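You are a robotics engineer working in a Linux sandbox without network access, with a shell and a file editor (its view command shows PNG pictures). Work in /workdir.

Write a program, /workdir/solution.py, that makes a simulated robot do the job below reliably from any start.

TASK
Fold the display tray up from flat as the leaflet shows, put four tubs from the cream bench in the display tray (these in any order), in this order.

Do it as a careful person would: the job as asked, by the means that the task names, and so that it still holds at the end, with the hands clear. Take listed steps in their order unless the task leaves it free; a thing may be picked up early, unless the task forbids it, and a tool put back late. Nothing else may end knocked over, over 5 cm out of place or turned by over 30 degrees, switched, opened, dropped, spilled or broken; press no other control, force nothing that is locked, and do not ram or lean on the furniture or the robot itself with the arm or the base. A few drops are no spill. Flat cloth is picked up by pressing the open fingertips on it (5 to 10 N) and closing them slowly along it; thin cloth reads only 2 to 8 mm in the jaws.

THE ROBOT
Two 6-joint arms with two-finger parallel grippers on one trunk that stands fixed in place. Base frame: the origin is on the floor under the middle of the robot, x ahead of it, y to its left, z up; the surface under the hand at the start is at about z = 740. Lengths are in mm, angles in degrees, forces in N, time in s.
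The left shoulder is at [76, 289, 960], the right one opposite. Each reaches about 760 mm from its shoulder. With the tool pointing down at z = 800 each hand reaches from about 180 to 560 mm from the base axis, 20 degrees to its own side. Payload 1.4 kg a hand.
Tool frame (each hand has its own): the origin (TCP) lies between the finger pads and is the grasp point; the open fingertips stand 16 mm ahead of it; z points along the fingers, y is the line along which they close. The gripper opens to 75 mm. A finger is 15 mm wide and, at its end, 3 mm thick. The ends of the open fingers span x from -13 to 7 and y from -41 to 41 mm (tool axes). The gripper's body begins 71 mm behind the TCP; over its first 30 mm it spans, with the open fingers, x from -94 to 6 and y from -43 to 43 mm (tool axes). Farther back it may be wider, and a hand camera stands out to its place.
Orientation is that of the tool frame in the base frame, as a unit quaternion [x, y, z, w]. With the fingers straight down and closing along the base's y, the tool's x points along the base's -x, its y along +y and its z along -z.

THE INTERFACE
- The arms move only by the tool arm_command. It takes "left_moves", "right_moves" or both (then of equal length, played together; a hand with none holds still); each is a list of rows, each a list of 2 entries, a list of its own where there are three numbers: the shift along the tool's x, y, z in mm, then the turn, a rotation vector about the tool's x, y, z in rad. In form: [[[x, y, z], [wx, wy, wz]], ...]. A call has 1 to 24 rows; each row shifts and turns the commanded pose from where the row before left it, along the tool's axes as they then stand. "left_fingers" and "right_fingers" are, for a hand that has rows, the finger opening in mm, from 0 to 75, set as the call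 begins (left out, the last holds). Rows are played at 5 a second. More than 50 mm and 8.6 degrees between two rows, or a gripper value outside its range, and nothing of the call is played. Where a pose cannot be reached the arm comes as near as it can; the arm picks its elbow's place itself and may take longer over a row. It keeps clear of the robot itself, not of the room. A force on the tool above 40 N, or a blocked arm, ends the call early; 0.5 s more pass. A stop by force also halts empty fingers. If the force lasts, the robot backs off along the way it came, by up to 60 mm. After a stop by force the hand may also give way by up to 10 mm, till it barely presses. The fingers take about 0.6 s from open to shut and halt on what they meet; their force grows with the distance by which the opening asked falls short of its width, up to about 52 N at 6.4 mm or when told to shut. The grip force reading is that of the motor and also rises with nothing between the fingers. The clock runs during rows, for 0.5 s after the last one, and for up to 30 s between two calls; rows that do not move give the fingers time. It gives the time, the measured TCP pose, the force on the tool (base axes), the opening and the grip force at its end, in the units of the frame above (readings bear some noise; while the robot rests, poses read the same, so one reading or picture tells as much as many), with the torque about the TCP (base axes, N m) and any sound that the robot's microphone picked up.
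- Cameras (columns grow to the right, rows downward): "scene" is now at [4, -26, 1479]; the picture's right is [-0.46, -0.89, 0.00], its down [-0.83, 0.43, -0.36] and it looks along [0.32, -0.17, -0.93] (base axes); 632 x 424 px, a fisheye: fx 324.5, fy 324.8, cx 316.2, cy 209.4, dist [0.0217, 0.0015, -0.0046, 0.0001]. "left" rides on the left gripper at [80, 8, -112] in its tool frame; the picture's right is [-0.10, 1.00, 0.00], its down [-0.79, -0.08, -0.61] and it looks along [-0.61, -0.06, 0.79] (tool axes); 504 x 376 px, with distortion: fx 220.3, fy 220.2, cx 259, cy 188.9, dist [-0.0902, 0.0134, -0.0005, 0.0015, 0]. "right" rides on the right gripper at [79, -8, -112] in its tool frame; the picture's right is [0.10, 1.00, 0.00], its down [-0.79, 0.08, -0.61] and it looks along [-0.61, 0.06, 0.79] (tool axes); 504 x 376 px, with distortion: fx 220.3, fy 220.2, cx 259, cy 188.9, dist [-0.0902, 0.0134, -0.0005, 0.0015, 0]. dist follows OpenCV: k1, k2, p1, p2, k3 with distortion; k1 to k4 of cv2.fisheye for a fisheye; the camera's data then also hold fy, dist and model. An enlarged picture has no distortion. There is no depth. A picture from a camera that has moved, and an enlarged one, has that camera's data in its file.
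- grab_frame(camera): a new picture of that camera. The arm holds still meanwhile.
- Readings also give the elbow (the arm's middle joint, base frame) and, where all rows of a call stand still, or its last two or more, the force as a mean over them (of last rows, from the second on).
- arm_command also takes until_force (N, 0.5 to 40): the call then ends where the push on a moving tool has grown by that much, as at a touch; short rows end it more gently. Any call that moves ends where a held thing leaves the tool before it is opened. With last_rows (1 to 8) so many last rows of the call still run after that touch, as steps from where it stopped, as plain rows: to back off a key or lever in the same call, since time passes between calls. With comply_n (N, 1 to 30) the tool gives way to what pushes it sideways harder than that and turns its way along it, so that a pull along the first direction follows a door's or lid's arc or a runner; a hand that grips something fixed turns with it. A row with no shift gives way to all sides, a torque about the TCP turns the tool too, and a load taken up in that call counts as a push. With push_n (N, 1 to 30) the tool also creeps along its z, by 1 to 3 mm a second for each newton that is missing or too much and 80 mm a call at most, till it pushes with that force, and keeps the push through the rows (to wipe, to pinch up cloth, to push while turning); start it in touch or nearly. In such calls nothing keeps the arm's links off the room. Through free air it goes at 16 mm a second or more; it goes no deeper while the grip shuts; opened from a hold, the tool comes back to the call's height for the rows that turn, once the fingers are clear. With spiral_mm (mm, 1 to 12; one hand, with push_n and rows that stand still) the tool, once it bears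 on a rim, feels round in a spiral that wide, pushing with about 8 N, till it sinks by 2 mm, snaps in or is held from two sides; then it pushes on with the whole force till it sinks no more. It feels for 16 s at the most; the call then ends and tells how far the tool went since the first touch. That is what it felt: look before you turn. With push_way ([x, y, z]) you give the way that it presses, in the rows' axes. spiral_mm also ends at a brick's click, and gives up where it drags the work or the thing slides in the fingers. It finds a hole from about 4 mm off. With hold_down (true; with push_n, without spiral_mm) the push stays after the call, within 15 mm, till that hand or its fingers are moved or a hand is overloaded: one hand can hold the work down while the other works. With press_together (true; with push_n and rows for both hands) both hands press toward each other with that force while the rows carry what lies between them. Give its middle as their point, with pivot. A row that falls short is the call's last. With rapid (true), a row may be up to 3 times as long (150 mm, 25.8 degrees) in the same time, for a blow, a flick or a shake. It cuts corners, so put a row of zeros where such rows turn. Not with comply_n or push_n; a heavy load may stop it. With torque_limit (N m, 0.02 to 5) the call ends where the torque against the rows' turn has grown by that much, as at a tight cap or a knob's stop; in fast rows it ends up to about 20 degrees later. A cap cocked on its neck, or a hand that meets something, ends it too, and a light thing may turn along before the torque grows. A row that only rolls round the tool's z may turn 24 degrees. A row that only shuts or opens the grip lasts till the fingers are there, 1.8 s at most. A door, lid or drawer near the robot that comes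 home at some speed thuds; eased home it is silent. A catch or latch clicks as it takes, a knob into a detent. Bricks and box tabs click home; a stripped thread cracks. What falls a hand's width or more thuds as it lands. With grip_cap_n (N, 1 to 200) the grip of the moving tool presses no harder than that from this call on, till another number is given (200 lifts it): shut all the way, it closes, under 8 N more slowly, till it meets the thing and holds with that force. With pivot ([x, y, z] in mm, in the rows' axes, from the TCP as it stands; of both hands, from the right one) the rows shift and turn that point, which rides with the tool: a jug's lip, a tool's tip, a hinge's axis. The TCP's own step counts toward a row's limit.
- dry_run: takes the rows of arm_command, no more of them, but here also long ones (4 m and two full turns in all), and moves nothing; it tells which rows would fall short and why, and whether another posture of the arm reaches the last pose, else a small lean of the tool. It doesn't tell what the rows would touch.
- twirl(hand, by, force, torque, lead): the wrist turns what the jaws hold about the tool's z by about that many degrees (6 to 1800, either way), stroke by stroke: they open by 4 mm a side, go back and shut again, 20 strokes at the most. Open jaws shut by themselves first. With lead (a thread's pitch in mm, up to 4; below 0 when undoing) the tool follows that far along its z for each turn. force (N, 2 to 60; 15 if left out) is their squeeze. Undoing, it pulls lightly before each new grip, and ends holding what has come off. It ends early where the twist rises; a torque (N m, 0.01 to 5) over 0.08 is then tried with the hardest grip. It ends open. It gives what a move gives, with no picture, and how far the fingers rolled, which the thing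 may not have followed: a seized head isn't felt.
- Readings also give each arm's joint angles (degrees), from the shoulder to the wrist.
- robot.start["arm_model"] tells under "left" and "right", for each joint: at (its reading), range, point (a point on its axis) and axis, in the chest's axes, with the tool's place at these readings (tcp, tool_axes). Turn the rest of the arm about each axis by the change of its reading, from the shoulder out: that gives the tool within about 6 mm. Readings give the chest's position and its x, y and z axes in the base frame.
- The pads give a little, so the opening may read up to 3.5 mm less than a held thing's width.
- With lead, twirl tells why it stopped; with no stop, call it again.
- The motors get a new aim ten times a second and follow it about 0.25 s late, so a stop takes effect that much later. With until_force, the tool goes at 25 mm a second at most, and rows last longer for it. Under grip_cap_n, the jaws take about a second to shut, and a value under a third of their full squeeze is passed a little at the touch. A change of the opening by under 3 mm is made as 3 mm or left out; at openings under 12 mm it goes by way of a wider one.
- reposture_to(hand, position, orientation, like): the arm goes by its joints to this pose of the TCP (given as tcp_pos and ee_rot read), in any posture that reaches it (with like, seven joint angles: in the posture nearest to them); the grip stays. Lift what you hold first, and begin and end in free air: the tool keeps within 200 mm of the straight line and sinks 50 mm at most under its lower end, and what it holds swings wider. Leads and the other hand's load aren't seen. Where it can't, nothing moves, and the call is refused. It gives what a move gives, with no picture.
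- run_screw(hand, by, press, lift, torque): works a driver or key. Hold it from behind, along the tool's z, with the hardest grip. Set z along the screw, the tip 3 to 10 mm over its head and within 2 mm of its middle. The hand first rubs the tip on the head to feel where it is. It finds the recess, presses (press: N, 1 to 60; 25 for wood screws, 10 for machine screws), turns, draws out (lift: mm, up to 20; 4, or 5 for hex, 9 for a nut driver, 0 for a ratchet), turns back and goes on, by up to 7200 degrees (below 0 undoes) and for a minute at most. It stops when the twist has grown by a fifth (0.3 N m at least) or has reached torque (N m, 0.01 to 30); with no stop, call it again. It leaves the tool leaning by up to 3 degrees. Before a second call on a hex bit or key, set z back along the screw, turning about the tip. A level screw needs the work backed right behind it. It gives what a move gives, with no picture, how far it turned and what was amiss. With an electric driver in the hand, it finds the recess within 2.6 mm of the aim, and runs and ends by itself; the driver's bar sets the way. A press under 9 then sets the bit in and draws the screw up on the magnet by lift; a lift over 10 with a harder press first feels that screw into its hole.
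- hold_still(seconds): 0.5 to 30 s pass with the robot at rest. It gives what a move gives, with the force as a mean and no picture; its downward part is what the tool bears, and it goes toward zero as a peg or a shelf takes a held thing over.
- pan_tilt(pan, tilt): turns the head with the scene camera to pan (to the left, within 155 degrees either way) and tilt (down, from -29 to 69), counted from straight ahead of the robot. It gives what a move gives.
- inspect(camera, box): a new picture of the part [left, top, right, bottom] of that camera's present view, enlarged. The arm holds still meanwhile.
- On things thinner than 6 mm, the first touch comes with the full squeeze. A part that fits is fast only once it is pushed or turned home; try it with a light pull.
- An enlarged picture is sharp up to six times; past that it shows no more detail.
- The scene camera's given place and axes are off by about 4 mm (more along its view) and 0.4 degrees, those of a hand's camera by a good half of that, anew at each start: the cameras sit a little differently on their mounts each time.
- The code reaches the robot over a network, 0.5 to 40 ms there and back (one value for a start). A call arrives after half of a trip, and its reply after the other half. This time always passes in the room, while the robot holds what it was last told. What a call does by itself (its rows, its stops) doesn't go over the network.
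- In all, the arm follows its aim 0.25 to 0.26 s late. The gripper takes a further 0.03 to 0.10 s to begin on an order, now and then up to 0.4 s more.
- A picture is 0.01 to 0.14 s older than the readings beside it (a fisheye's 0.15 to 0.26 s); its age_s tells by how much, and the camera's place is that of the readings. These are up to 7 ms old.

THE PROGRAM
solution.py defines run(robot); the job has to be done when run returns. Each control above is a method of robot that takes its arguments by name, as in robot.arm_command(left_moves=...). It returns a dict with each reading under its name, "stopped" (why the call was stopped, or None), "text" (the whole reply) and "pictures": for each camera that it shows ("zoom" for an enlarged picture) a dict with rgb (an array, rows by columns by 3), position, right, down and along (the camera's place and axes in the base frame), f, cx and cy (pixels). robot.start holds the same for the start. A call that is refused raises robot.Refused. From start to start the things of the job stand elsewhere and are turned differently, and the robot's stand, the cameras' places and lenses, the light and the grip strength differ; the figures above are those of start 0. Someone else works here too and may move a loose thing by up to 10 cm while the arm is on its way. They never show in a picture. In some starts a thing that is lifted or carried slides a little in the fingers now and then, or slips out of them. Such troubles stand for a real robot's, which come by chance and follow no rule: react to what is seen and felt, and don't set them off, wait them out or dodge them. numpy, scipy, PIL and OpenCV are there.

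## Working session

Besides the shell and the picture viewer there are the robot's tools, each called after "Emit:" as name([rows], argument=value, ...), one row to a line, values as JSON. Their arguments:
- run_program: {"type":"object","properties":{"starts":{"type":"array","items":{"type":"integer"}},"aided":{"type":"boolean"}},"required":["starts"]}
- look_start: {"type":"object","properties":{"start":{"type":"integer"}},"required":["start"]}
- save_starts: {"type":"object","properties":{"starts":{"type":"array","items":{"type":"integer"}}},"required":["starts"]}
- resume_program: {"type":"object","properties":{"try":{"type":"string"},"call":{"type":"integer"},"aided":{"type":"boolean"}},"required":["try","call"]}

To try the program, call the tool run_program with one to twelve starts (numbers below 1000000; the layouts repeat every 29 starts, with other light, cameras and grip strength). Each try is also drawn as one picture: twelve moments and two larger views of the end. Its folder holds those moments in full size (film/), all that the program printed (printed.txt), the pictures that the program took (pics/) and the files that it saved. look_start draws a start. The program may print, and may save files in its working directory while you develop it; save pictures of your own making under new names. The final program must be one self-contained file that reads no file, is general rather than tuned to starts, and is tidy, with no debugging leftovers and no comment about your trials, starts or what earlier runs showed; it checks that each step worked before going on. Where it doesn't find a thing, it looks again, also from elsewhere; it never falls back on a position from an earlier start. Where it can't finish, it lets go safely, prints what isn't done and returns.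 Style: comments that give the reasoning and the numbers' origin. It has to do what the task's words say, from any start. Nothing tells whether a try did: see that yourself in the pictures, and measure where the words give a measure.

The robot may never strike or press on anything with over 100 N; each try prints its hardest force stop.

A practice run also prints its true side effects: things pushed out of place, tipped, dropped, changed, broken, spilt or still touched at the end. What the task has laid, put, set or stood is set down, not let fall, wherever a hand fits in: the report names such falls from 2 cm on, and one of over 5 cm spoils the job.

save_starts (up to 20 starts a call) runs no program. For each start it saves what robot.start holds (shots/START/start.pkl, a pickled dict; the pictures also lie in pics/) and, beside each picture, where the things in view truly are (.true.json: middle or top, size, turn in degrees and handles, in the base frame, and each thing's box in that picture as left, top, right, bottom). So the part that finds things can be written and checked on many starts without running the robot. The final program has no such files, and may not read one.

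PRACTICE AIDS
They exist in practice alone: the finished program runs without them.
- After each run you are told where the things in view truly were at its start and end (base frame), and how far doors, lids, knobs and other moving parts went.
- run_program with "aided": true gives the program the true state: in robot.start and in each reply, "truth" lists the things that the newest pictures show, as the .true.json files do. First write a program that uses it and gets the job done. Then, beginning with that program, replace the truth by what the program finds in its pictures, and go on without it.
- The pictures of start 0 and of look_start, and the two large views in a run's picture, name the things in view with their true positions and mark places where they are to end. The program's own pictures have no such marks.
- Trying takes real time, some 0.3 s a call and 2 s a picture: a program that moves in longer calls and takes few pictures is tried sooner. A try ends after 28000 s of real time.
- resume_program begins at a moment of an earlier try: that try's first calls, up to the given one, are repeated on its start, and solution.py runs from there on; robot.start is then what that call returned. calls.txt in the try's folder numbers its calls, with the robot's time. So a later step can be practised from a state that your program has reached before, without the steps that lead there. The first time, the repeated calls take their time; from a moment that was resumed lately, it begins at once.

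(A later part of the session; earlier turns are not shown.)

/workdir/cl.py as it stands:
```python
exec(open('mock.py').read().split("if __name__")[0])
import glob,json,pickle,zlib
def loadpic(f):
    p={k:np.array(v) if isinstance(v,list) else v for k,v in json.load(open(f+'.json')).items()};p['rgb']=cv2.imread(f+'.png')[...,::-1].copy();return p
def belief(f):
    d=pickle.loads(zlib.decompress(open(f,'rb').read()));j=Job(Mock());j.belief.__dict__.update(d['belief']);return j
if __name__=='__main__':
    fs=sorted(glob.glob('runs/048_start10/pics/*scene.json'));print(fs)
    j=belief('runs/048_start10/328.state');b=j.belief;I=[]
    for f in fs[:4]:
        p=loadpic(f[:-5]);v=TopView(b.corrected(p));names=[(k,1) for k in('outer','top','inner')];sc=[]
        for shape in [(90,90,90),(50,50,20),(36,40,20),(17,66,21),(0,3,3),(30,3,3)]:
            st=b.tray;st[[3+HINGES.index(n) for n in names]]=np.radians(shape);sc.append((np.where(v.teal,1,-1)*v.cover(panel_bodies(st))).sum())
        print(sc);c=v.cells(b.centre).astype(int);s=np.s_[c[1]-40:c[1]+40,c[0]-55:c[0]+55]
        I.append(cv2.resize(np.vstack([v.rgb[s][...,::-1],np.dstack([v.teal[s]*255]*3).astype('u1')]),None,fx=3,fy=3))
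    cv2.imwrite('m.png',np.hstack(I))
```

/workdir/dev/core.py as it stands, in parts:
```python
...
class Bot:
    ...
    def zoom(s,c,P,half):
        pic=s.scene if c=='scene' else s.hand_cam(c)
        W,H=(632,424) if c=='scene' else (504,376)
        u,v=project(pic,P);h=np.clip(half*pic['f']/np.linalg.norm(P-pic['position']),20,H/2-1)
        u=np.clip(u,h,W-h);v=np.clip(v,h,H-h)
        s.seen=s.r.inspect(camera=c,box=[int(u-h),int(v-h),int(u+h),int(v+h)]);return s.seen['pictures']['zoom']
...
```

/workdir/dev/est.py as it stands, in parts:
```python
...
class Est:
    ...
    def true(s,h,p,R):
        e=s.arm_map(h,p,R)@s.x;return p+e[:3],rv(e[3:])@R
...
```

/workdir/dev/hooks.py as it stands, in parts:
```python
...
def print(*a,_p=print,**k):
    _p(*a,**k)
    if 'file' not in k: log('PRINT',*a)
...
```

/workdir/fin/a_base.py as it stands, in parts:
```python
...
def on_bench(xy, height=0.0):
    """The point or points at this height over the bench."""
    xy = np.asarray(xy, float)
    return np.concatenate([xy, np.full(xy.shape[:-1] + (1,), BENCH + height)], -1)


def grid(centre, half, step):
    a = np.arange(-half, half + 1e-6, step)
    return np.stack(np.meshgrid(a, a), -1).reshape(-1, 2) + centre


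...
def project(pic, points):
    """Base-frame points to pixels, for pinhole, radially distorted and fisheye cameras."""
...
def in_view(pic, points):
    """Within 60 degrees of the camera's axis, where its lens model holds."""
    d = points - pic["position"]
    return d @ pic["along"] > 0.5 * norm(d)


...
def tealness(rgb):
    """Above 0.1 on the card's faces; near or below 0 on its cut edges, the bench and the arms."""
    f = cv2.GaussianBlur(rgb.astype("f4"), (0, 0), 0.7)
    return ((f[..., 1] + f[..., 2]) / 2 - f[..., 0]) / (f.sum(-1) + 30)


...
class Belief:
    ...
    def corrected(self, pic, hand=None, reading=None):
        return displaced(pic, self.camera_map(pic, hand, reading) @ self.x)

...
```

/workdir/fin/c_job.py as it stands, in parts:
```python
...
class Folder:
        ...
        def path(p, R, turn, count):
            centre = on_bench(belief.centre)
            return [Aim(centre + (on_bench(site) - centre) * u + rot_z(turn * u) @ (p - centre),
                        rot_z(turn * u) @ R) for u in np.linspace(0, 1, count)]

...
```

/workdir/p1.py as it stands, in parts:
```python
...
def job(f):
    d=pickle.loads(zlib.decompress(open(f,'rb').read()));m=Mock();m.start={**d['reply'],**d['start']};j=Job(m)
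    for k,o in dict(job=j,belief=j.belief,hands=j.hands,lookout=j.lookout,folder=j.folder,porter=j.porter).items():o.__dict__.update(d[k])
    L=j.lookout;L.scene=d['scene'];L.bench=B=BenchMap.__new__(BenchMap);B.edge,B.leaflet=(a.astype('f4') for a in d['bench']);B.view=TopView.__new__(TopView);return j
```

```bash
cd /workdir; sed -n 420,840p fin/c_job.py
```

```text
        hands.move({holder: [self.pinning(side, 2), self.pinning(side)]}, step=6)
        height = side.place_of(hands.pose(holder))[2]
        if height > 12:
            raise Interrupted("the holding hand did not get down to the base")
        self.belief.feel_height(holder, height, CARD - 3.3)  # the slanting fingers bend by 3.3 mm
        hands.swing({hand: side.aim((150, 0, 110), 5)}, fingers={hand: 60})
        self.lookout.confirm_tray(hand)

    def unpin(self, hand, side):
        self.hands.move({OTHER[hand]: side.aim((-10, 0, 8), -25)}, step=8)
        self.hands.move({OTHER[hand]: side.aim((-20, 0, 100), -25)})

    def lift_edge(self, hand, side, name, crease, length, press, pull):
        """Nothing gets under flat card: a fingertip presses on its edge and lifts it by friction.

        The panel springs back to a third or so of that, which leaves a gap for the next stroke."""
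        hands, edge = self.hands, crease + length

        def finger(place, force=None):
            return side.aim(place, 5, force=force, offset=30)

        for attempt in range(4):
            if length * np.sin(np.radians(self.belief.hinge(*name))) > 9:
                return
            if attempt == 3:
                raise Interrupted("the edge of the card does not come up")
            hands.move({hand: [finger((edge + 5, 0, 70)), finger((edge + 5, 0, 12))]}, fingers={hand: 60})
            hands.move({hand: finger((edge + 3, 0, 1), (0, 0, -5))}, step=5)
            level = side.place_of(hands.pose(hand), 30)[2]
            hands.move({hand: finger((edge - 1.5, 0, level), (-max(press, 10), 0, -7)),
                        OTHER[hand]: self.pinning(side, outward=press / 2)}, step=5)
            # The finger bends unseen by 0.6 mm per N, so the arc is laid from where it reads.
            touch = np.clip(side.place_of(hands.pose(hand), 30)[0], edge - 11, edge + 2)
            pivot = np.array([touch - length, 0, level])
            # Briskly, since the tip creeps across the 3 mm edge as long as it is loaded.
            hands.move({hand: [finger(pivot + length * toward(a),
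                                      min(a / 12, 1) * pull * toward(a + 90) - press * toward(a))
                               for a in np.linspace(0, 56, 9)]}, step=16)
            hands.move({hand: finger(pivot + (length + 18) * toward(46)),
                        OTHER[hand]: self.pinning(side)}, step=12)
            hands.move({hand: side.aim((edge, 0, length + 30), 15)})
            self.belief.set_hinge(name, 15, spread=12)
            if not self.lookout.tray_from(hand):
                self.belief.see_tray(self.lookout.tray_close_up())

    def fold_side(self, hand):
        side = Side.facing(self.belief, hand)
        wall = ("wall", side.outward[1])
        ears = {way: ("ear", side.outward[1], way * side.along[0]) for way in (1, -1)}
        self.pin(hand, side)
        for _ in range(3):
            if wall not in self.folded:
                self.lift_edge(hand, side, wall, WALL_CREASE, WALL, press=13, pull=6)
                self.over_fold(hand, side)
                for ear in ears.values():
                    self.belief.set_hinge(ear, -37, spread=8)
                self.check(wall, hand, expected=84, least=76)
        if wall not in self.folded:
            raise Interrupted("the long wall does not stay up")
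        for way, ear in 3 * list(ears.items()):
            if ear not in self.folded:
                self.fold_ear(hand, side, way)
                self.stand_wall(hand, side)
                self.check(ear, hand, expected=85, least=72)
        self.unpin(hand, side)

    def check(self, name, hand, expected, least):
        self.belief.set_hinge(name, expected)
        angle = self.lookout.angle_of(name, hand, 30, 112)
        if angle is not None and angle > least:
            self.folded.add(name)

    def over_fold(self, hand, side):
        """A crease rests at 0.6 times (its peak less 15 degrees): 161 leave the wall upright."""
        hands, pivot, peak = self.hands, np.array([WALL_CREASE, 0, CARD / 2]), 161

        def at(angle, force):
            # The slanting fingers first scoop up the edge; from 80 degrees their tips push the face.
            scoop = WALL * toward(angle) - 15 * toward(60) + 6 * toward(-30)
            push = 37 * toward(angle) + 4 * toward(angle - 90)
            share = np.clip((angle - 55) / 25, 0, 1)
            return side.aim(pivot + scoop + (push - scoop) * share, 30, force=force * toward(angle + 90))

        hands.shut(hand)
        hands.move({hand: [side.aim((145, 0, 75), 30), side.aim((138, 0, 10), 30)]})
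        # The crease takes 5.5 N here. From 144 degrees the ears meet the end flaps and have to
        # bend back, which takes up to 22 N.
        hands.move({hand: [at(25, 0), *(at(a, 5.5) for a in range(30, 141, 10)), at(148, 12), at(157, 22)]},
                   step=8)
        angle = 157
        for _ in range(4):
            u, _, z = side.place_of(hands.pose(hand)) - pivot
            missing = peak - np.degrees(np.arctan2(z, u)) % 360
            if missing < 1.2:
                break
            angle += min(0.7 * missing, 4)
            hands.move({hand: at(angle, 22 + 1.1 * (angle - 157))}, step=4)
        hands.move({hand: [*(at(a, 0) for a in range(150, 79, -10)), side.aim((125, 0, 90), 30)]}, step=12)

    def fold_ear(self, hand, side, way):
        """Sweeps the far (1) or near (-1) ear from bent back to 150 degrees; it rests near 85.

        Fingers that overhang the ear meet its top edge, 33 mm above their tips and so ahead of
        them, and press it down. So they overhang as little as they can, and rise as they sweep,
        which draws the ear up by friction, clear of the creases in the end flap."""
        def leaning(angle, rise, force, back, lead):
            def by_angle(*values):
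                return np.interp(angle, (0, 90, 150), values)

            c, _, s = toward(angle)
            radius, lead = by_angle(52, 52, 47), lead * np.interp(angle, (-80, -10), (0, 1))
            place = (by_angle(90, 85, 78) - radius * s, way * (EAR_CREASE + radius * c + lead),
                     np.interp(angle, (0, 60, 120), (10, 21, 16)) + rise)
            return side.aim(place, by_angle(20, 12, 8), back - side.stretch, force * np.array([-c, -way * s, 0]))

        def at(angle, rise=0, force=0):
            if way < 0:  # leaning back by 20 degrees stands the fingers' slanting side upright
                return leaning(angle, rise, force, *(np.interp(angle, (20, 70), v) for v in ((0, 20), (28, 13))))
            # Leaning back gives reach; past 44 degrees the hand's camera would meet the bench.
            for back in range(3, 45):
                aim = leaning(angle, rise, force, back, 3 + 33 * np.tan(np.radians(back)))
                if self.hands.nimble(hand, aim):
                    break
            return aim

        self.hands.move({hand: [at(-80, 80), at(-80)]}, fingers={hand: 0})
        self.hands.move({hand: [at(angle, force=1.5) for angle in range(-70, 151, 10)]}, step=12)
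        self.hands.move({hand: [at(130), at(120, 35), at(120, 80)]}, step=15)

    def stand_wall(self, hand, side):
        """Folding an ear drags its wall outward; a push to just past upright undoes that."""
        self.hands.move({hand: [side.aim((125, 0, 95), 25), side.aim((115, 0, 30), 25)]})
        self.hands.move({hand: side.aim((86, 0, 30), 25, force=(-4, 0, 0))}, step=8)
        self.hands.move({hand: [side.aim((112, 0, 32), 25), side.aim((135, 0, 100), 25)]}, step=20)
        self.belief.set_hinge(("wall", side.outward[1]), 84, spread=2)

    def fold_end(self, hand):
        side = Side.facing(self.belief, hand)
        end = side.outward[0]
        self.ends_begun.add(end)
        self.pin(hand, side)
        heard = self.hands.clicks
        try:
            if self.belief.hinge("outer", end) > 80:
                self.hands.move({hand: [side.aim((84.5, 0, height), 0) for height in (100, 17)]},
                                step=15, fingers={hand: 36})
            else:
                if self.belief.hinge("top", end) < 25:
                    self.lift_edge(hand, side, ("outer", end), END_CREASE, FLAP, press=6, pull=2.5)
                    self.raise_end(hand, side)
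                    self.bend_end(hand, side)
                else:
                    self.raise_bent_end(hand, side)
                self.roll_over(hand, side)
            self.tuck(hand, side)
            self.press_home(hand, side)
        finally:
            self.clicks[end] += self.hands.clicks - heard
        self.unpin(hand, side)

    def raise_end(self, hand, side):
        """Scoops up the whole end flap, as a long wall, till it stands against the ears."""
        pivot = np.array([END_CREASE, 0, CARD / 2])

        def at(angle, force):
            scoop = FLAP * toward(angle) - 12 * toward(65) + 6 * toward(-25)
            push = 78 * toward(angle) + 4 * toward(angle - 90)
            share = np.clip((angle - 55) / 25, 0, 1)
            return side.aim(pivot + scoop + (push - scoop) * share, np.interp(angle, (50, 90), (25, 50)),
                            force=force * toward(angle + 90))

        self.hands.shut(hand)
        self.hands.move({hand: [side.aim((212, 0, 100), 25), side.aim((208, 0, 20), 25)]})
        self.hands.move({hand: [side.aim((202, 0, 6.5), 25), at(10, 0)]}, step=8)
        self.hands.move({hand: [at(angle, 2.5) for angle in np.linspace(15, 90, 12)]}, step=12)

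    # An end is rolled with the fingers 40 mm apart and leaning outward by 50 degrees. The upper
    # one then lies on the inner wall, and the lower one keeps the outer wall from swinging out.

    def bend_end(self, hand, side):
        """The fingers part while the upper one keeps its spot on the flap and bends it inward."""
        fold = np.array([86, 0, WALL + CARD])
        arc = [side.aim(fold + 28 * toward(a) + 4 * toward(a - 90), 50, force=8 * toward(a + 90), offset=-20)
               for a in range(95, 146, 10)]
        self.hands.move({hand: arc}, step=38, fingers={hand: 40})
        # That has pushed the ears in by 20 degrees, and the flap would trap them there. So it is
        # drawn outward on its way down, which lets them spring back under the top strip.
        for angle, lean in ((74, 25), (78, 5)):
            self.insist({hand: self.propping(side, angle, lean, 40, push=-2)})

    @staticmethod
    def propping(side, angle, lean, opening, push=5):
        """The lower finger against the outer wall, when that stands at this angle."""
        place = [END_CREASE, 0, CARD / 2] + 38 * toward(angle) + 2 * toward(angle - 90)
        return side.aim(place, lean, force=push * toward(angle + 90), offset=opening / 2)

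    def raise_bent_end(self, hand, side):
        """An end that has sprung back half rolled would only crumple under a push from above.

        So the wide open fingers straddle it, and the lower one stands the outer wall up."""
        outer = self.belief.hinge("outer", side.outward[0])
        beside = [END_CREASE, 0, CARD / 2] + WALL * toward(outer) + 10 * toward(-50)
        self.hands.move({hand: [side.aim(beside + up * toward(40), 50, offset=37.5) for up in (70, -8)]},
                        step=20, fingers={hand: 75})
        self.hands.move({hand: [self.propping(side, a, 50, 75) for a in np.linspace(outer, 89, 6)]}, step=6)
        for opening in (63, 51, 40):
            self.insist({hand: self.propping(side, 88, 50, opening)}, fingers={hand: opening})

    def roll_over(self, hand, side):
        """The hand rights itself about the lower fingertip, then sweeps the inner wall down.

        The fingers grip the card so well that a pinch at a wide angle would lock and pull
        the top strip open. So they close only as fast as the inner wall comes round."""
        self.insist({hand: self.propping(side, 86, 0, 40, push=3.5)})
        # The holder eases off, lest the two hands work against each other through the tray.
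        for opening, place, force in ((34, (61, 0, 25), (3, 0, -3)), (26, (68, 0, 17), (4, 0, -3))):
            self.insist({hand: side.aim(place, 0, force=force, offset=-opening / 2),
                         OTHER[hand]: self.pinning(side, 12)}, step=6, fingers={hand: opening})
            if side.place_of(self.hands.pose(hand))[2] > place[2] + 10:
                raise Interrupted("the inner wall has jammed on the ears")

    def insist(self, aims, **options):
        """Card that brushes both fingers counts as held, and its leaving them ends the call."""
        for _ in range(3):
            with suppress(Slipped):
                return self.hands.move(aims, **options)
        raise Interrupted("the end wall keeps slipping from the fingers")

    def tuck(self, hand, side):
        """Pinches the two walls together, then strokes down till the tabs click into their slots."""
        hands, heard = self.hands, self.hands.clicks
        for squeeze in (19, 24, 19, 28):
            # Outer wall, ear and inner wall make 9.5 mm, and the grip grows by 8 N for each mm
            # that the opening falls short of that. 40 N drag the tabs over the base to their slots.
            self.insist({hand: [side.aim((84.5, 0, 17), 0)] * 5}, fingers={hand: 4.3})
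            if not 6 < hands.opening(hand) < 12:
                raise Interrupted("the end wall did not close over the ears")
            # The gripper locks itself, so it has to let go before it can hold more lightly.
            u, _, z = side.place_of(hands.pose(hand))
            with suppress(Slipped):
                hands.grip(hand, 13, rows=3)
            hands.grip(hand, 0, force=squeeze, rows=3)
            # Under a push of about the grip, the outer finger slides down its wall, and the
            # inner one takes its wall along.
            for down in (squeeze - 6, squeeze):
                if hands.opening(hand) < 9.9 and hands.clicks < heard + 2:
                    hands.move({hand: [side.aim((u, 0, z - 3), 0, force=(0, 0, -down))] * 2}, step=5)
            hands.move({hand: side.aim(side.place_of(hands.pose(hand)), 0)}, step=5)
            with suppress(Slipped):
                hands.grip(hand, 26)
            if hands.clicks >= heard + 2:
                break
            self.insist({hand: side.aim((84.5, 0, 17), 0)}, step=8)
        self.insist({hand: side.aim((84, 0, 100), 0)}, step=15)

    def press_home(self, hand, side):
        """10 N on the fold's inner half seat the tabs; with much more the fingertips slide off.

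        The fold is only 9 mm wide, so they step inward across it till they sink past it."""
        hands = self.hands
        hands.shut(hand)
        hands.move({hand: side.aim((87, 0, 80), 0)})
        for u in (87, 84.5, 82):
            hands.move({hand: side.aim((u, 0, 59), 0)}, step=12)
            hands.move({hand: [side.aim((u, 0, WALL + 4), 0, force=(0, 0, -f)) for f in (2, 6, 10, 10)]}, step=4)
            if u < 87 and side.place_of(hands.pose(hand))[2] < WALL - 1:
                break
            hands.move({hand: side.aim((u, 0, 59), 0)}, step=12)
        hands.move({hand: [side.aim((u, 0, 62), 0), side.aim((100, 0, 110), 5)]}, step=15)


# ---------------------------------------------------------------- the job

class Job:
    """Chooses each next step from what was last seen."""

    # Tries allowed for each kind of step: two or three times as many as it needs.
    TRIES = {"calibrate": 3, "stand_aside": 12, "drag": 10, "fold_side": 6, "swivel": 5,
             "fold_end": 10, "stand_in_tray": 12}
    # At the near ears the hand's camera is 232 mm nearer than the tray's middle, and the robot's
    # stand keeps it 188 mm off.
    NEAREST = 420

    def __init__(self, robot):
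        chest = np.array(robot.start["chest position"], float)
        arms = {hand: Arm(robot.start["arm_model"][hand], chest) for hand in HANDS}
        self.belief = belief = Belief(arms)
        self.hands = hands = Hands(robot, arms, belief)
        self.lookout = lookout = Lookout(robot, hands, belief)
        self.porter, self.folder = Porter(hands, lookout, belief), Folder(hands, lookout, belief)
        self.site, self.tries = None, Counter()

    def work(self):
        while True:
            self.lookout.survey(self.folder.ends_begun, self.folder.clicked(-1) and self.folder.clicked(1))
            step, *details = self.next_step()
            if step is None:
                return
            self.tries[step.__name__] += 1
            if self.tries[step.__name__] > self.TRIES[step.__name__]:
                raise Unfinished(f"{step.__name__} did not succeed")
            try:
                step(*details)
            except Interrupted as reason:
                print(f"{step.__name__} was interrupted: {reason}")
                self.back_off()

    def end_locked(self, end):
        return self.folder.clicked(end) and self.belief.hinge("outer", end) > 80

    def tray_complete(self):
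        return self.end_locked(-1) and self.end_locked(1)

    def side_folded(self, sy):
        return {("wall", sy), ("ear", sy, -1), ("ear", sy, 1)} <= self.folder.folded

    def next_step(self):
        belief, lookout, folder = self.belief, self.lookout, self.folder
        if self.site is None:
            return (self.calibrate,)
        if self.tray_complete():
            if len(lookout.filled) == 4:
                return (None,)
            return (self.stand_in_tray,)
        for tub in lookout.tubs:
            if self.room_at(tub[None])[0] < 0:
                return self.stand_aside, tub
        # The long walls face left and right at a yaw of 0, and the ends at 90 degrees.
        sides_done = self.side_folded(-1) and self.side_folded(1)
        turn = wrap((90 if sides_done else 0) - belief.yaw, 180)
        slack = 1.7 if folder.folded else 1  # once begun, the tray is not shifted for a trifle
        too_near = not sides_done and belief.centre[0] < self.NEAREST
        if too_near or norm(belief.centre - self.site) > 18 * slack or abs(turn) > 7 * slack:
            return folder.swivel if folder.folded else folder.drag, self.site, turn
        for hand in HANDS:
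            sx, sy, _ = Side.facing(belief, hand).outward
            if not sides_done and not self.side_folded(sy):
                return folder.fold_side, hand
            if sides_done and not self.end_locked(sx):
                return folder.fold_end, hand

    def calibrate(self):
        for hand in HANDS:
            self.hands.settle(hand)
        self.lookout.calibrate()
        self.site = self.choose_site()

    def choose_site(self):
        """Within the patch where both hands reach all their poses, the place with most room."""
        bench = self.lookout.bench
        places = grid((440, 0), 75, 5)
        places = places[(places[:, 0] >= self.NEAREST + 10) & (places[:, 0] < 475)]
        # The base (88 mm) and the fingers at the flaps' ends (205 mm) need the bench under them.
        room = np.min([bench.to_edge(places) - 88, bench.to_leaflet(places) - 205,
                       *(bench.to_edge(places + [0, y]) - 10 for y in (-205, 205))], axis=0)
        return places[np.argmax(np.minimum(room, 35) - 0.3 * norm(places - (440, 0)))]

    def room_at(self, places):
        """How far tubs would be from what the turning blank and the folding hands sweep.

        The blank reaches 205 mm from its middle and a hand at its ends 270; to these come a
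        tub's radius and some 40 mm for the scatter of the slides."""
        beside = (np.abs(places - self.site) - [150, 335]).max(1)
        return np.minimum(distance_to_segment(places, self.belief.centre, self.site) - 275, beside)

    def stand_aside(self, tub):
        bench, places = self.lookout.bench, grid((400, 0), 520, 10)
        good = (self.room_at(places) > 15) & (bench.to_edge(places) > 45) & (bench.to_leaflet(places) > 70)
        for other in self.lookout.tubs:
            good &= (norm(places - other) > 100) | (other is tub)
        places = places[good]
        # Near by, and where a hand reaches it upright: 280 to 430 mm from its turret.
        reach = np.min([norm(places - arm.turret) for arm in self.hands.arms.values()], axis=0)
        cost = norm(places - tub) + 2 * np.maximum(np.abs(reach - 355) - 75, 0)
        self.porter.carry([(tub, place) for place in places[np.argsort(cost)[:60:6]]], floor=0)

    def stand_in_tray(self):
        """The nearest tub goes first, and the far slots are filled before the near ones."""
        lookout = self.lookout
        if not lookout.tubs:
            raise Interrupted("no other tub is seen standing on the bench")
        tubs = sorted(lookout.tubs, key=lambda place: norm(place - self.belief.centre))
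        self.porter.carry([(tub, slot) for tub in tubs for slot in
                           sorted(lookout.free, key=lambda slot: norm(slot - tub) - 1.5 * slot[0])], CARD)

    def back_off(self):
        """Lets go of whatever the fingers pinch and draws both hands up out of the work."""
        hands = self.hands
        for hand in sorted(HANDS, key=lambda hand: -hands.opening(hand)):
            for _ in range(3):
                try:
                    if 1 < hands.opening(hand) < 58:
                        hands.grip(hand, 60, rows=2)
                    p, R = hands.pose(hand)
                    if p[2] < BENCH + 130:
                        p = p - 20 * R[:, 2]
                        hands.move({hand: [Aim(p, R), Aim(on_bench(p[:2], 135), R)]}, step=15)
                    break
                except Interrupted:
                    continue
            hands.settle(hand)

    def report(self):
        """What is still to do."""
        left = [f"long wall {i} and its ears" for i, sy in ((1, -1), (2, 1)) if not self.side_folded(sy)]
        left += [f"end wall {i}" for i, end in ((1, -1), (2, 1)) if not self.end_locked(end)]
        return ", ".join(left + [f"{4 - len(self.lookout.filled)} of the tubs"])


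def run(robot):
    job = Job(robot)
    try:
        job.work()
        print("Done: the tray is folded and locked, and the four tubs stand in it.")
    except (Unfinished, Interrupted, robot.Refused) as reason:
        job.back_off()
        print(f"Stopped, because {reason}. Not done: {job.report()}.")
```

```bash
cd /workdir; ls shots | tr '\n' ' '; ls shots/11018 shots/11018/pics; python3 - <<'E'
import json
t=json.load(open('shots/11018/pics/000_scene.true.json'))
print(type(t))
for x in (t if isinstance(t,list) else t['things']): print(str(x)[:300])
E
cat p1.py; cat l1.py; ls runs/069_start11018 runs/069_start11018/pics | head -80
```

```text
0 1 10 11 11018 12 13 14 15 16 17 18 19 2 20 20001 20002 20003 20004 20005 20006 20007 20008 20009 20010 20011 20012 20013 20014 20015 20016 20017 20018 20019 21 22 23 24 25 26 27 28 3 4 5 6 7 8 9 shots/11018:
pics
start.pkl

shots/11018/pics:
000_left.json
000_left.png
000_left.true.json
000_right.json
000_right.png
000_right.true.json
000_scene.json
000_scene.png
000_scene.true.json
<class 'dict'>
{'name': 'display tray', 'centre': [419.0, 18.0, 741.0], 'size': [176.0, 163.0, 3.0], 'yaw': -115.0, 'tilt': 0, 'foot_top_z': [740.0, 743.0], 'box': [192, 283, 274, 347]}
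{'name': 'tub', 'centre': [465.0, 268.0, 780.0], 'size': [49.0, 49.0, 80.0], 'yaw': -114.0, 'tilt': 0, 'foot_top_z': [740.0, 820.0], 'box': [122, 305, 132, 326]}
{'name': 'display tray inside', 'top': [422.0, 16.0, 743.0], 'size': [132.0, 136.0], 'yaw': -115.0}
{'name': 'tub', 'centre': [282.0, 250.0, 780.0], 'size': [49.0, 49.0, 80.0], 'yaw': -101.0, 'tilt': 0, 'foot_top_z': [740.0, 820.0], 'box': [137, 369, 175, 400]}
{'name': 'tub', 'centre': [456.0, -306.0, 780.0], 'size': [49.0, 49.0, 80.0], 'yaw': -77.0, 'tilt': 0, 'foot_top_z': [740.0, 820.0], 'box': [333, 238, 354, 270]}
{'name': 'tub', 'centre': [305.0, -270.0, 780.0], 'size': [49.0, 49.0, 80.0], 'yaw': -100.0, 'tilt': 0, 'foot_top_z': [740.0, 820.0], 'box': [345, 288, 370, 321]}
{'name': 'display tray front wall', 'centre': [323.0, 62.0, 741.0], 'moves': 'turns', 'axis': [0.42, 0.91, 0.0], 'pivot': [345.0, 52.0, 741.0], 'now': 0.0, 'shut_open': [90.0, 0.0], 'box': [193, 339, 265, 364]}
{'name': 'display tray left front ear', 'centre': [375.0, 172.0, 741.0], 'handles': [[392.0, 200.0, 741.0]], 'moves': 'turns', 'axis': [0.91, -0.42, 0.0], 'pivot': [358.0, 139.0, 741.0], 'now': 0.0, 'shut_open': [90.0, 0.0], 'box': [168, 338, 200, 357]}
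{'name': 'display tray left outer wall', 'centre': [466.0, 120.0, 741.0], 'moves': 'turns', 'axis': [0.91, -0.42, 0.0], 'pivot': [455.0, 98.0, 741.0], 'now': 0.0, 'shut_open': [90.0, 0.0], 'box': [175, 282, 213, 342]}
{'name': 'display tray left wall top', 'centre': [477.0, 145.0, 741.0], 'moves': 'turns', 'axis': [0.91, -0.42, 0.0], 'pivot': [476.0, 141.0, 741.0], 'now': 0.0, 'shut_open': [90.0, 0.0], 'box': [175, 304, 189, 338]}
{'name': 'display tray right front ear', 'centre': [273.0, -49.0, 741.0], 'handles': [[263.0, -81.0, 741.0]], 'moves': 'turns', 'axis': [-0.91, 0.42, 0.0], 'pivot': [286.0, -15.0, 741.0], 'now': 0.0, 'shut_open': [90.0, 0.0], 'box': [262, 346, 296, 365]}
{'name': 'display tray left inner wall', 'centre': [488.0, 169.0, 741.0], 'handles': [[495.0, 183.0, 741.0]], 'moves': 'turns', 'axis': [0.91, -0.42, 0.0], 'pivot': [478.0, 148.0, 741.0], 'now': 0.0, 'shut_open': [90.0, 0.0], 'box': [159, 291, 188, 338]}
{'name': 'display tray right outer wall', 'centre': [371.0, -84.0, 741.0], 'moves': 'turns', 'axis': [-0.91, 0.42, 0.0], 'pivot': [382.0, -62.0, 741.0], 'now': 0.0, 'shut_open': [90.0, 0.0], 'box': [264, 287, 292, 347]}
{'name': 'display tray right wall top', 'centre': [360.0, -109.0, 741.0], 'moves': 'turns', 'axis': [-0.91, 0.42, 0.0], 'pivot': [361.0, -106.0, 741.0], 'now': 0.0, 'shut_open': [90.0, 0.0], 'box': [285, 289, 293, 346]}
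{'name': 'display tray back wall', 'centre': [514.0, -27.0, 741.0], 'moves': 'turns', 'axis': [-0.42, -0.91, 0.0], 'pivot': [493.0, -16.0, 741.0], 'now': 0.0, 'shut_open': [90.0, 0.0], 'box': [210, 269, 274, 287]}
{'name': 'display tray right inner wall', 'centre': [349.0, -134.0, 741.0], 'handles': [[342.0, -148.0, 741.0]], 'moves': 'turns', 'axis': [-0.91, 0.42, 0.0], 'pivot': [359.0, -112.0, 741.0], 'now': 0.0, 'shut_open': [90.0, 0.0], 'box': [288, 289, 311, 346]}
exec(open('cl.py').read().split("if __name__=='__main__':\n    fs")[0])
def job(f):
    d=pickle.loads(zlib.decompress(open(f,'rb').read()));m=Mock();m.start={**d['reply'],**d['start']};j=Job(m)
    for k,o in dict(job=j,belief=j.belief,hands=j.hands,lookout=j.lookout,folder=j.folder,porter=j.porter).items():o.__dict__.update(d[k])
    L=j.lookout;L.scene=d['scene'];L.bench=B=BenchMap.__new__(BenchMap);B.edge,B.leaflet=(a.astype('f4') for a in d['bench']);B.view=TopView.__new__(TopView);return j
exec(open('p1.py').read())
import os
for d in sorted(glob.glob('runs/05[1-7]_start*')):
    st=sorted(glob.glob(d+'/*.state'),key=lambda f:int(os.path.basename(f)[:-6]))
    if not st:continue
    try:j=job(st[-1])
    except Exception as e:continue
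    if not(j.folder.clicked(1) and j.folder.clicked(-1)):continue
    b=j.belief;o=[]
    for f in sorted(glob.glob(d+'/pics/*zoom.json'))[-7::2]:
        pic=b.corrected(loadpic(f[:-5]));L=find_lids(pic,b.centre);o.append(len(L))
    print(d,o,*[(l-b.centre).round() for l in L])
runs/069_start11018:
103.state
112.state
121.state
163.state
205.state
216.state
267.state
325.state
348.state
374.state
38.state
399.state
424.state
452.state
474.state
5.state
502.state
51.state
524.state
552.state
580.state
608.state
636.state
64.state
77.state
90.state
calls.txt
film
film.png
log.txt
mont0.png
pics
printed.txt
solution.py

runs/069_start11018/pics:
000_left.json
000_left.png
000_right.json
000_right.png
000_scene.json
000_scene.png
005_scene.json
005_scene.png
006_zoom.json
006_zoom.png
012_right.json
012_right.png
013_zoom.json
013_zoom.png
017_right.json
017_right.png
020_right.json
020_right.png
024_right.json
024_right.png
029_left.json
029_left.png
030_zoom.json
030_zoom.png
033_left.json
033_left.png
037_left.json
037_left.png
041_left.json
041_left.png
045_scene.json
045_scene.png
046_zoom.json
046_zoom.png
049_left.json
049_left.png
061_scene.json
061_scene.png
062_zoom.json
062_zoom.png
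065_right.json
065_right.png
076_scene.json
```

```bash
cd /workdir; cat cl.py | head -40; ls runs/069_start11018/pics | grep png | tr '\n' ' '; cat > col.py <<'E'
exec(open('p1.py').read())
import json,os,pickle
rows=[]
for s in sorted(os.listdir('shots'),key=int):
    o=[s]
    for cam in('scene','left','right'):
        pic=loadpic(f'shots/{s}/pics/000_{cam}');T=json.load(open(f'shots/{s}/pics/000_{cam}.true.json'))['things']
        im=pic['rgb'].astype(float)
        lids=[]
        for t in T:
            if t['name']=='tub':
                P=np.array([*t['centre'][:2],820.])
                if in_view(pic,P):
                    u,v=project(pic,P).round().astype(int)
                    if 2<u<im.shape[1]-2 and 2<v<im.shape[0]-2:
                        c=im[v-1:v+2,u-1:u+2].mean((0,1))
                        if c[0]>c[2]+40:lids.append(c)
        lid=np.median(lids,0) if lids else np.zeros(3)
        teal=tealness(pic['rgb']);tc=np.median(im[teal>.1],0) if (teal>.1).sum()>200 else np.zeros(3)
        b=im[(im.sum(-1)>np.percentile(im.sum(-1),80))];bc=np.median(b,0)
        o.append('%s lid %s teal %s bright %s'%(cam[0],lid.astype(int),tc.astype(int),bc.astype(int)))
    print(*o)
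E
python3 col.py
```

```text
exec(open('mock.py').read().split("if __name__")[0])
import glob,json,pickle,zlib
def loadpic(f):
    p={k:np.array(v) if isinstance(v,list) else v for k,v in json.load(open(f+'.json')).items()};p['rgb']=cv2.imread(f+'.png')[...,::-1].copy();return p
def belief(f):
    d=pickle.loads(zlib.decompress(open(f,'rb').read()));j=Job(Mock());j.belief.__dict__.update(d['belief']);return j
if __name__=='__main__':
    fs=sorted(glob.glob('runs/048_start10/pics/*scene.json'));print(fs)
    j=belief('runs/048_start10/328.state');b=j.belief;I=[]
    for f in fs[:4]:
        p=loadpic(f[:-5]);v=TopView(b.corrected(p));names=[(k,1) for k in('outer','top','inner')];sc=[]
        for shape in [(90,90,90),(50,50,20),(36,40,20),(17,66,21),(0,3,3),(30,3,3)]:
            st=b.tray;st[[3+HINGES.index(n) for n in names]]=np.radians(shape);sc.append((np.where(v.teal,1,-1)*v.cover(panel_bodies(st))).sum())
        print(sc);c=v.cells(b.centre).astype(int);s=np.s_[c[1]-40:c[1]+40,c[0]-55:c[0]+55]
        I.append(cv2.resize(np.vstack([v.rgb[s][...,::-1],np.dstack([v.teal[s]*255]*3).astype('u1')]),None,fx=3,fy=3))
    cv2.imwrite('m.png',np.hstack(I))
000_left.png 000_right.png 000_scene.png 005_scene.png 006_zoom.png 012_right.png 013_zoom.png 017_right.png 020_right.png 024_right.png 029_left.png 030_zoom.png 033_left.png 037_left.png 041_left.png 045_scene.png 046_zoom.png 049_left.png 061_scene.png 062_zoom.png 065_right.png 076_scene.png 077_zoom.png 080_right.png 091_scene.png 092_zoom.png 095_left.png 106_scene.png 107_zoom.png 113_zoom.png 120_scene.png 121_zoom.png 122_zoom.png 131_scene.png 132_zoom.png 141_scene.png 142_zoom.png 145_left.png 151_right.png 160_right.png 167_zoom.png 175_zoom.png 184_zoom.png 189_scene.png 190_zoom.png 193_right.png 198_left.png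 207_left.png 214_zoom.png 222_zoom.png 231_zoom.png 235_scene.png 236_zoom.png 239_right.png 247_scene.png 248_zoom.png 251_left.png 256_right.png 265_right.png 301_scene.png 302_zoom.png 305_right.png 310_left.png 319_left.png 361_scene.png 362_zoom.png 363_zoom.png 366_right.png 370_scene.png 376_scene.png 377_zoom.png 378_zoom.png 382_scene.png 386_scene.png 389_right.png 394_scene.png 402_scene.png 403_zoom.png 404_zoom.png 408_scene.png 412_scene.png 415_left.png 419_scene.png 427_scene.png 428_zoom.png 429_zoom.png 433_scene.png 437_scene.png 440_left.png 444_scene.png 452_scene.png 453_zoom.png 454_zoom.png 458_scene.png 462_scene.png 465_right.png 468_right.png 472_scene.png 480_scene.png 481_zoom.png 482_zoom.png 486_scene.png 490_scene.png 493_right.png 496_right.png 502_scene.png 503_zoom.png 504_zoom.png 508_scene.png 512_scene.png 515_right.png 518_right.png 522_scene.png 530_scene.png 531_zoom.png 532_zoom.png 536_scene.png 540_scene.png 543_right.png 546_right.png 552_scene.png 553_zoom.png 554_zoom.png 558_scene.png 562_scene.png 565_right.png 568_right.png 572_scene.png 580_scene.png 581_zoom.png 582_zoom.png 586_scene.png 590_scene.png 593_right.png 596_right.png 600_scene.png 608_scene.png 609_zoom.png 610_zoom.png 614_scene.png 618_scene.png 621_right.png 624_right.png 628_scene.png 636_scene.png 637_zoom.png 638_zoom.png 642_scene.png 646_scene.png 649_right.png 652_right.png 656_scene.png 664_scene.png 665_zoom.png 666_zoom.png 670_scene.png 674_scene.png 0 s lid [230 117  57] teal [ 76 148 136] bright [237 224 184] l lid [240 121  58] teal [ 81 153 143] bright [245 229 188] r lid [219 112  48] teal [ 68 132 121] bright [220 206 163]
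1 s lid [218 107  50] teal [ 70 132 121] bright [232 217 186] l lid [201  99  43] teal [ 73 143 133] bright [224 214 173] r lid [231 119  56] teal [ 80 156 147] bright [251 240 195]
2 s lid [195  96  44] teal [ 65 128 117] bright [209 200 171] l lid [185  97  42] teal [ 60 125 114] bright [185 182 145] r lid [180  83  36] teal [ 64 123 112] bright [203 187 147]
3 s lid [207 104  46] teal [ 69 139 124] bright [218 211 171] l lid [196 125  79] teal [ 65 123 108] bright [197 179 139] r lid [196 175 139] teal [ 71 136 124] bright [228 209 163]
4 s lid [215 108  51] teal [ 69 134 123] bright [207 196 164] l lid [185 117  70] teal [ 64 120 105] bright [195 176 136] r lid [218 108  50] teal [ 69 132 116] bright [216 202 157]
5 s lid [225 117  60] teal [ 76 152 149] bright [232 228 200] l lid [206 194 160] teal [ 65 125 119] bright [216 202 167] r lid [237 218 178] teal [ 83 152 141] bright [228 209 170]
6 s lid [203 102  50] teal [ 69 137 127] bright [212 205 178] l lid [160  91  43] teal [ 61 121 112] bright [194 184 153] r lid [207 107  57] teal [ 69 136 124] bright [209 198 160]
7 s lid [203  95  49] teal [ 67 127 119] bright [214 200 181] l lid [177 160 126] teal [ 61 117 106] bright [193 177 144] r lid [201 114  65] teal [ 64 124 114] bright [203 185 153]
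8 s lid [247 130  66] teal [ 78 147 138] bright [241 228 193] l lid [213 194 158] teal [ 82 155 142] bright [255 246 200] r lid [239 124  58] teal [ 77 149 137] bright [241 232 193]
9 s lid [233 114  56] teal [ 76 142 131] bright [232 215 186] l lid [221 193 153] teal [ 75 139 128] bright [224 203 167] r lid [0 0 0] teal [ 84 156 145] bright [245 228 185]
10 s lid [205 103  52] teal [ 67 131 124] bright [206 196 174] l lid [233 127  67] teal [ 75 146 139] bright [227 220 188] r lid [0 0 0] teal [ 66 137 129] bright [201 201 167]
11 s lid [193  97  47] teal [ 73 139 123] bright [221 212 171] l lid [198  99  47] teal [ 72 139 123] bright [227 216 170] r lid [195  98  51] teal [ 74 140 124] bright [236 220 170]
12 s lid [218 107  52] teal [ 73 142 131] bright [226 215 187] l lid [196 117  71] teal [ 67 127 117] bright [188 172 139] r lid [0 0 0] teal [ 62 124 117] bright [191 180 147]
13 s lid [203  96  40] teal [ 64 122 105] bright [200 185 147] l lid [185  89  38] teal [ 59 116 103] bright [188 177 139] r lid [200 109  62] teal [ 59 119 107] bright [193 186 147]
14 s lid [232 111  52] teal [ 75 140 128] bright [236 218 188] l lid [166  98  57] teal [ 75 148 140] bright [232 224 184] r lid [239 121  58] teal [ 79 150 139] bright [242 223 183]
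15 s lid [200  95  40] teal [ 65 125 111] bright [209 192 150] l lid [182  94  41] teal [ 57 121 114] bright [186 188 156] r lid [186  90  40] teal [ 58 113 102] bright [193 179 139]
16 s lid [171  94  54] teal [ 54 111 105] bright [184 188 172] l lid [171  80  37] teal [ 56 108  97] bright [189 174 143] r lid [176  88  44] teal [ 55 110 104] bright [180 172 142]
17 s lid [240 126  57] teal [ 80 158 151] bright [234 230 202] l lid [160  84  43] teal [ 72 137 125] bright [215 201 160] r lid [0 0 0] teal [107 188 170] bright [250 239 202]
18 s lid [204 104  50] teal [ 68 131 121] bright [208 193 157] l lid [232 211 166] teal [ 77 144 133] bright [231 210 172] r lid [209 149 102] teal [ 67 130 122] bright [209 194 160]
19 s lid [232 118  57] teal [ 76 144 134] bright [228 212 179] l lid [176  94  50] teal [ 71 136 128] bright [223 210 172] r lid [246 126  63] teal [ 84 153 142] bright [242 221 179]
20 s lid [188  93  42] teal [ 57 112 101] bright [186 178 148] l lid [188  95  41] teal [ 57 110  97] bright [189 176 142] r lid [193 117  68] teal [ 61 122 111] bright [202 195 157]
21 s lid [196  93  47] teal [ 59 112 104] bright [203 188 165] l lid [205  99  44] teal [ 65 123 114] bright [205 187 154] r lid [237 115  53] teal [ 77 147 137] bright [245 228 189]
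22 s lid [200  97  43] teal [ 70 132 113] bright [209 193 150] l lid [196 143 100] teal [ 71 135 125] bright [210 197 163] r lid [198  94  44] teal [ 68 125 111] bright [218 195 153]
23 s lid [254 145  73] teal [ 90 167 151] bright [255 247 197] l lid [248 180 116] teal [ 83 157 141] bright [254 238 188] r lid [172 104  56] teal [ 73 140 130] bright [223 212 171]
24 s lid [237 118  58] teal [ 70 129 120] bright [229 208 175] l lid [185  85  55] teal [ 76 147 140] bright [241 226 190] r lid [205 158 117] teal [ 70 135 126] bright [237 223 181]
25 s lid [240 119  58] teal [ 79 150 137] bright [246 234 204] l lid [192 100  49] teal [ 58 121 115] bright [191 189 161] r lid [177  84  40] teal [ 66 128 117] bright [208 198 167]
26 s lid [188  95  43] teal [ 60 122 113] bright [192 186 152] l lid [187 108  55] teal [ 64 125 114] bright [203 191 152] r lid [170  81  36] teal [ 58 113 101] bright [187 174 140]
27 s lid [216 107  50] teal [ 71 138 127] bright [216 202 167] l lid [206 138  91] teal [ 69 128 115] bright [212 189 149] r lid [210 106  53] teal [ 74 142 130] bright [216 201 161]
28 s lid [178  85  38] teal [ 60 116 103] bright [196 187 160] l lid [192 173 137] teal [ 63 121 110] bright [198 185 151] r lid [179  88  41] teal [ 63 123 109] bright [210 198 159]
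11018 s lid [253 150  70] teal [103 195 174] bright [255 255 253] l lid [238 168 111] teal [ 84 157 141] bright [244 225 177] r lid [244 123  62] teal [ 90 163 146] bright [250 229 179]
20001 s lid [253 131  62] teal [ 83 160 149] bright [252 244 210] l lid [227 117  58] teal [ 75 149 140] bright [243 235 196] r lid [239 120  55] teal [ 76 147 135] bright [245 232 189]
20002 s lid [190 103  55] teal [ 68 134 124] bright [217 208 170] l lid [173 100  49] teal [ 77 144 125] bright [237 215 163] r lid [242 138  75] teal [ 77 148 138] bright [242 225 185]
20003 s lid [210 102  47] teal [ 71 136 122] bright [215 199 166] l lid [214 125  73] teal [ 69 133 122] bright [225 209 173] r lid [173  85  42] teal [ 66 127 116] bright [206 190 151]
20004 s lid [196  95  40] teal [ 60 117 102] bright [198 188 155] l lid [198 135  85] teal [ 62 121 107] bright [207 191 148] r lid [163  76  29] teal [44 90 81] bright [159 147 113]
20005 s lid [206  98  45] teal [ 63 121 108] bright [200 184 150] l lid [207 111  54] teal [ 67 138 129] bright [219 217 181] r lid [185 162 126] teal [ 57 116 108] bright [184 178 144]
20006 s lid [187  93  47] teal [ 58 113 108] bright [190 180 158] l lid [160 106  69] teal [51 98 90] bright [182 166 134] r lid [211  98  46] teal [ 67 124 113] bright [217 195 159]
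20007 s lid [186  94  41] teal [ 61 125 113] bright [201 197 162] l lid [207 145  90] teal [ 69 131 115] bright [230 213 167] r lid [205  93  38] teal [ 63 114  97] bright [203 179 136]
20008 s lid [215 112  49] teal [ 67 134 119] bright [211 205 167] l lid [190  92  39] teal [ 66 127 112] bright [205 193 153] r lid [232 113  47] teal [ 70 132 113] bright [231 210 157]
20009 s lid [221 111  51] teal [ 69 135 124] bright [215 202 167] l lid [220 136  84] teal [ 73 140 127] bright [230 213 175] r lid [241 119  52] teal [ 72 143 123] bright [234 221 168]
20010 s lid [178  87  37] teal [49 96 85] bright [181 176 154] l lid [202  97  45] teal [ 61 113 100] bright [199 180 141] r lid [182  90  39] teal [ 54 109 100] bright [185 177 144]
20011 s lid [191  90  40] teal [ 59 116 105] bright [193 182 161] l lid [187  89  39] teal [ 61 119 108] bright [193 178 144] r lid [203  98  59] teal [ 68 129 117] bright [214 196 159]
20012 s lid [209 109  54] teal [ 66 131 122] bright [206 199 178] l lid [204 115  59] teal [ 67 136 130] bright [216 210 181] r lid [160  81  54] teal [ 76 146 134] bright [236 222 182]
20013 s lid [223 112  54] teal [ 68 131 121] bright [223 214 188] l lid [174 146 115] teal [ 52 102  95] bright [182 171 145] r lid [203 179 142] teal [ 63 121 109] bright [209 194 158]
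20014 s lid [219 108  55] teal [ 69 129 117] bright [234 218 194] l lid [224 168 120] teal [ 76 147 137] bright [225 213 174] r lid [150  82  45] teal [ 59 116 107] bright [189 179 145]
20015 s lid [202  99  46] teal [ 61 118 109] bright [200 190 162] l lid [221 201 158] teal [ 69 129 116] bright [209 189 150] r lid [196 178 143] teal [ 71 135 124] bright [215 199 160]
20016 s lid [222 114  54] teal [ 76 146 134] bright [229 221 194] l lid [223 136  67] teal [ 88 175 167] bright [249 248 210] r lid [209 109  49] teal [ 72 145 136] bright [219 217 177]
20017 s lid [194  93  43] teal [ 61 120 108] bright [208 199 172] l lid [184 164 127] teal [ 59 112  99] bright [194 176 139] r lid [252 124  59] teal [ 81 154 138] bright [251 233 184]
20018 s lid [200  95  43] teal [ 56 108  99] bright [193 180 149] l lid [181 137  98] teal [ 55 106  95] bright [192 176 141] r lid [197  93  40] teal [ 55 103  92] bright [196 179 140]
20019 s lid [198  99  46] teal [ 62 123 110] bright [202 191 160] l lid [210 195 156] teal [ 64 128 117] bright [207 199 160] r lid [186 100  50] teal [ 65 131 122] bright [211 205 170]
```

```bash
cd /workdir; python3 - <<'E'
import cv2,numpy as np
d='runs/069_start11018/pics/'
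I=[cv2.resize(cv2.imread(d+f+'.png'),(400,400),interpolation=cv2.INTER_AREA) for f in('363_zoom','378_zoom','404_zoom','429_zoom','454_zoom','482_zoom')]
cv2.imwrite('m.png',np.vstack([np.hstack(I[:3]),np.hstack(I[3:])]))
print(cv2.imread(d+'378_zoom.png').shape)
E
ls runs | tail -30; for d in runs/069*; do echo $d $(ls $d/pics | grep -c png); done
```

```text
(632, 632, 3)
062_start10
062_start13
062_start14
062_start15
062_start16
062_start17
062_start18
062_start19
062_start20
062_start21
062_start3
062_start8
063_start18
064_start18
065_start18
066_start18
067_start18
068_start15
069_start10031
069_start1016
069_start11018
069_start12034
069_start2034
069_start3022
069_start4038
069_start5028
069_start6015
069_start7011
069_start8027
069_start9015
runs/069_start10031 81
runs/069_start1016 88
runs/069_start11018 157
runs/069_start12034 84
runs/069_start2034 84
runs/069_start3022 86
runs/069_start4038 87
runs/069_start5028 83
runs/069_start6015 79
runs/069_start7011 83
runs/069_start8027 89
runs/069_start9015 81
```

View /workdir/m.png

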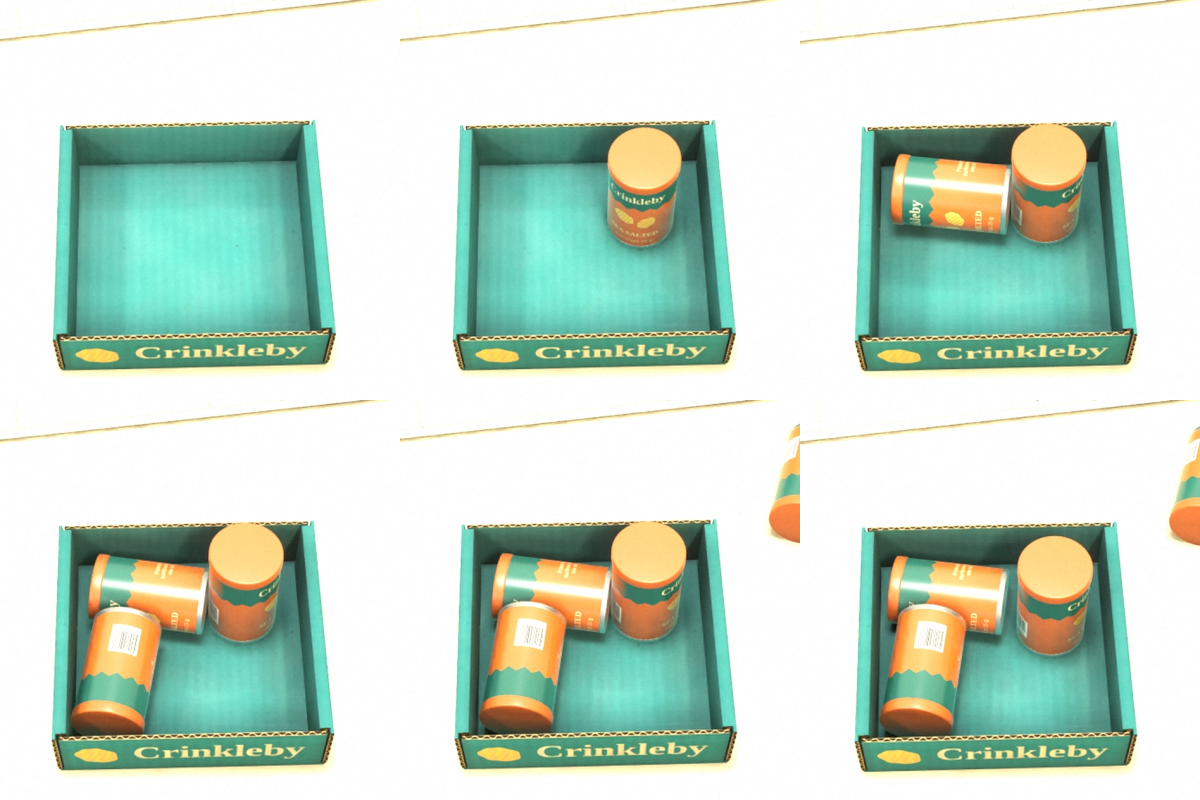

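```bash
cd /workdir; cat > col2.py <<'E'
exec(open('p1.py').read())
import os
def laststate(d):
    return sorted(glob.glob(d+'/*.state'),key=lambda f:int(os.path.basename(f)[:-6]))[-1]
for d in sorted(glob.glob('runs/069*')+glob.glob('runs/062*')):
    f=sorted(glob.glob(d+'/pics/*zoom.json'))
    j=job(laststate(d));b=j.belief
    pic=b.corrected(loadpic(f[-1][:-5] if '11018' not in d else d+'/pics/378_zoom'))
    im=cv2.GaussianBlur(pic['rgb'].astype('f4'),(0,0),1.5)
    L=j.lookout.filled if '11018' not in d else [b.centre+[36,-36]]
    o=[]
    for l in L:
        px=project(pic,on_bench(grid(l,12,4),83)).round().astype(int);c=im[px[:,1],px[:,0]];o.append(c[c[:,2].argmax()].astype(int))
    px=project(pic,on_bench(grid(b.centre+[125,0],10,4),0)).round().astype(int).clip(0,im.shape[0]-1)
    print(d[5:],*o,'bench',np.median(im[px[:,1],px[:,0]],0).astype(int))
E
python3 col2.py
```

```text
062_start10 [234 146  95] [235 157 114] [234 152 110] [233 142  92] bench [231 223 193]
062_start13 [243 139  83] [241 138  83] [243 133  71] [243 131  69] bench [229 213 161]
062_start14 [254 156  99] [254 164 115] [254 154  97] [254 162 112] bench [252 237 197]
062_start15 [235 123  66] [236 130  80] [230 120  64] [228 123  73] bench [214 199 157]
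062_start16 [213 127  86] [213 121  70] [219 130  84] [215 121  70] bench [198 201 170]
062_start17 [249 150  94] [249 145  83] [250 146  84] [249 150  94] bench [224 215 176]
062_start18 [229 147 103] [230 141  90] [230 152 111] [230 144  93] bench [223 213 179]
062_start19 [245 141  86] [245 150 104] [245 148  99] [244 141  84] bench [236 223 185]
062_start20 [237 141  87] [236 132  72] [236 139  86] [236 132  72] bench [216 207 165]
062_start21 [239 142  96] [238 134  81] [236 139  93] [237 132  77] bench [231 215 178]
062_start3 [248 138  76] [251 153 102] [249 140  77] [250 150  95] bench [225 217 172]
062_start8 [247 142  90] [248 138  81] [248 143  88] [248 138  79] bench [232 221 185]
069_start10031 [222 136  84] [222 144 101] [221 135  83] [221 142  99] bench [215 213 178]
069_start1016 [231 134  76] [231 142  91] [230 141  91] [229 133  75] bench [218 216 176]
069_start11018 [254 220 141] bench [254 253 254]
069_start12034 [234 138  79] [236 146  94] [233 136  78] [234 144  92] bench [218 219 180]
069_start2034 [254 149  89] [253 157 106] [252 147  87] [253 156 104] bench [243 233 189]
069_start3022 [219 123  73] [219 131  90] [223 129  77] [222 135  92] bench [208 204 172]
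069_start4038 [254 138  79] [254 149 100] [252 145  95] [251 134  76] bench [244 223 177]
069_start5028 [253 174 130] [253 164 110] [254 175 130] [253 168 114] bench [248 253 229]
069_start6015 [254 139  79] [254 148  96] [254 140  79] [254 149  96] bench [241 223 176]
069_start7011 [231 127  74] [232 137  91] [235 131  75] [234 139  92] bench [218 210 170]
069_start8027 [236 137  84] [236 148 104] [236 139  84] [236 147 103] bench [223 220 185]
069_start9015 [253 152  90] [254 167 115] [254 158  97] [254 167 115] bench [253 241 191]
```

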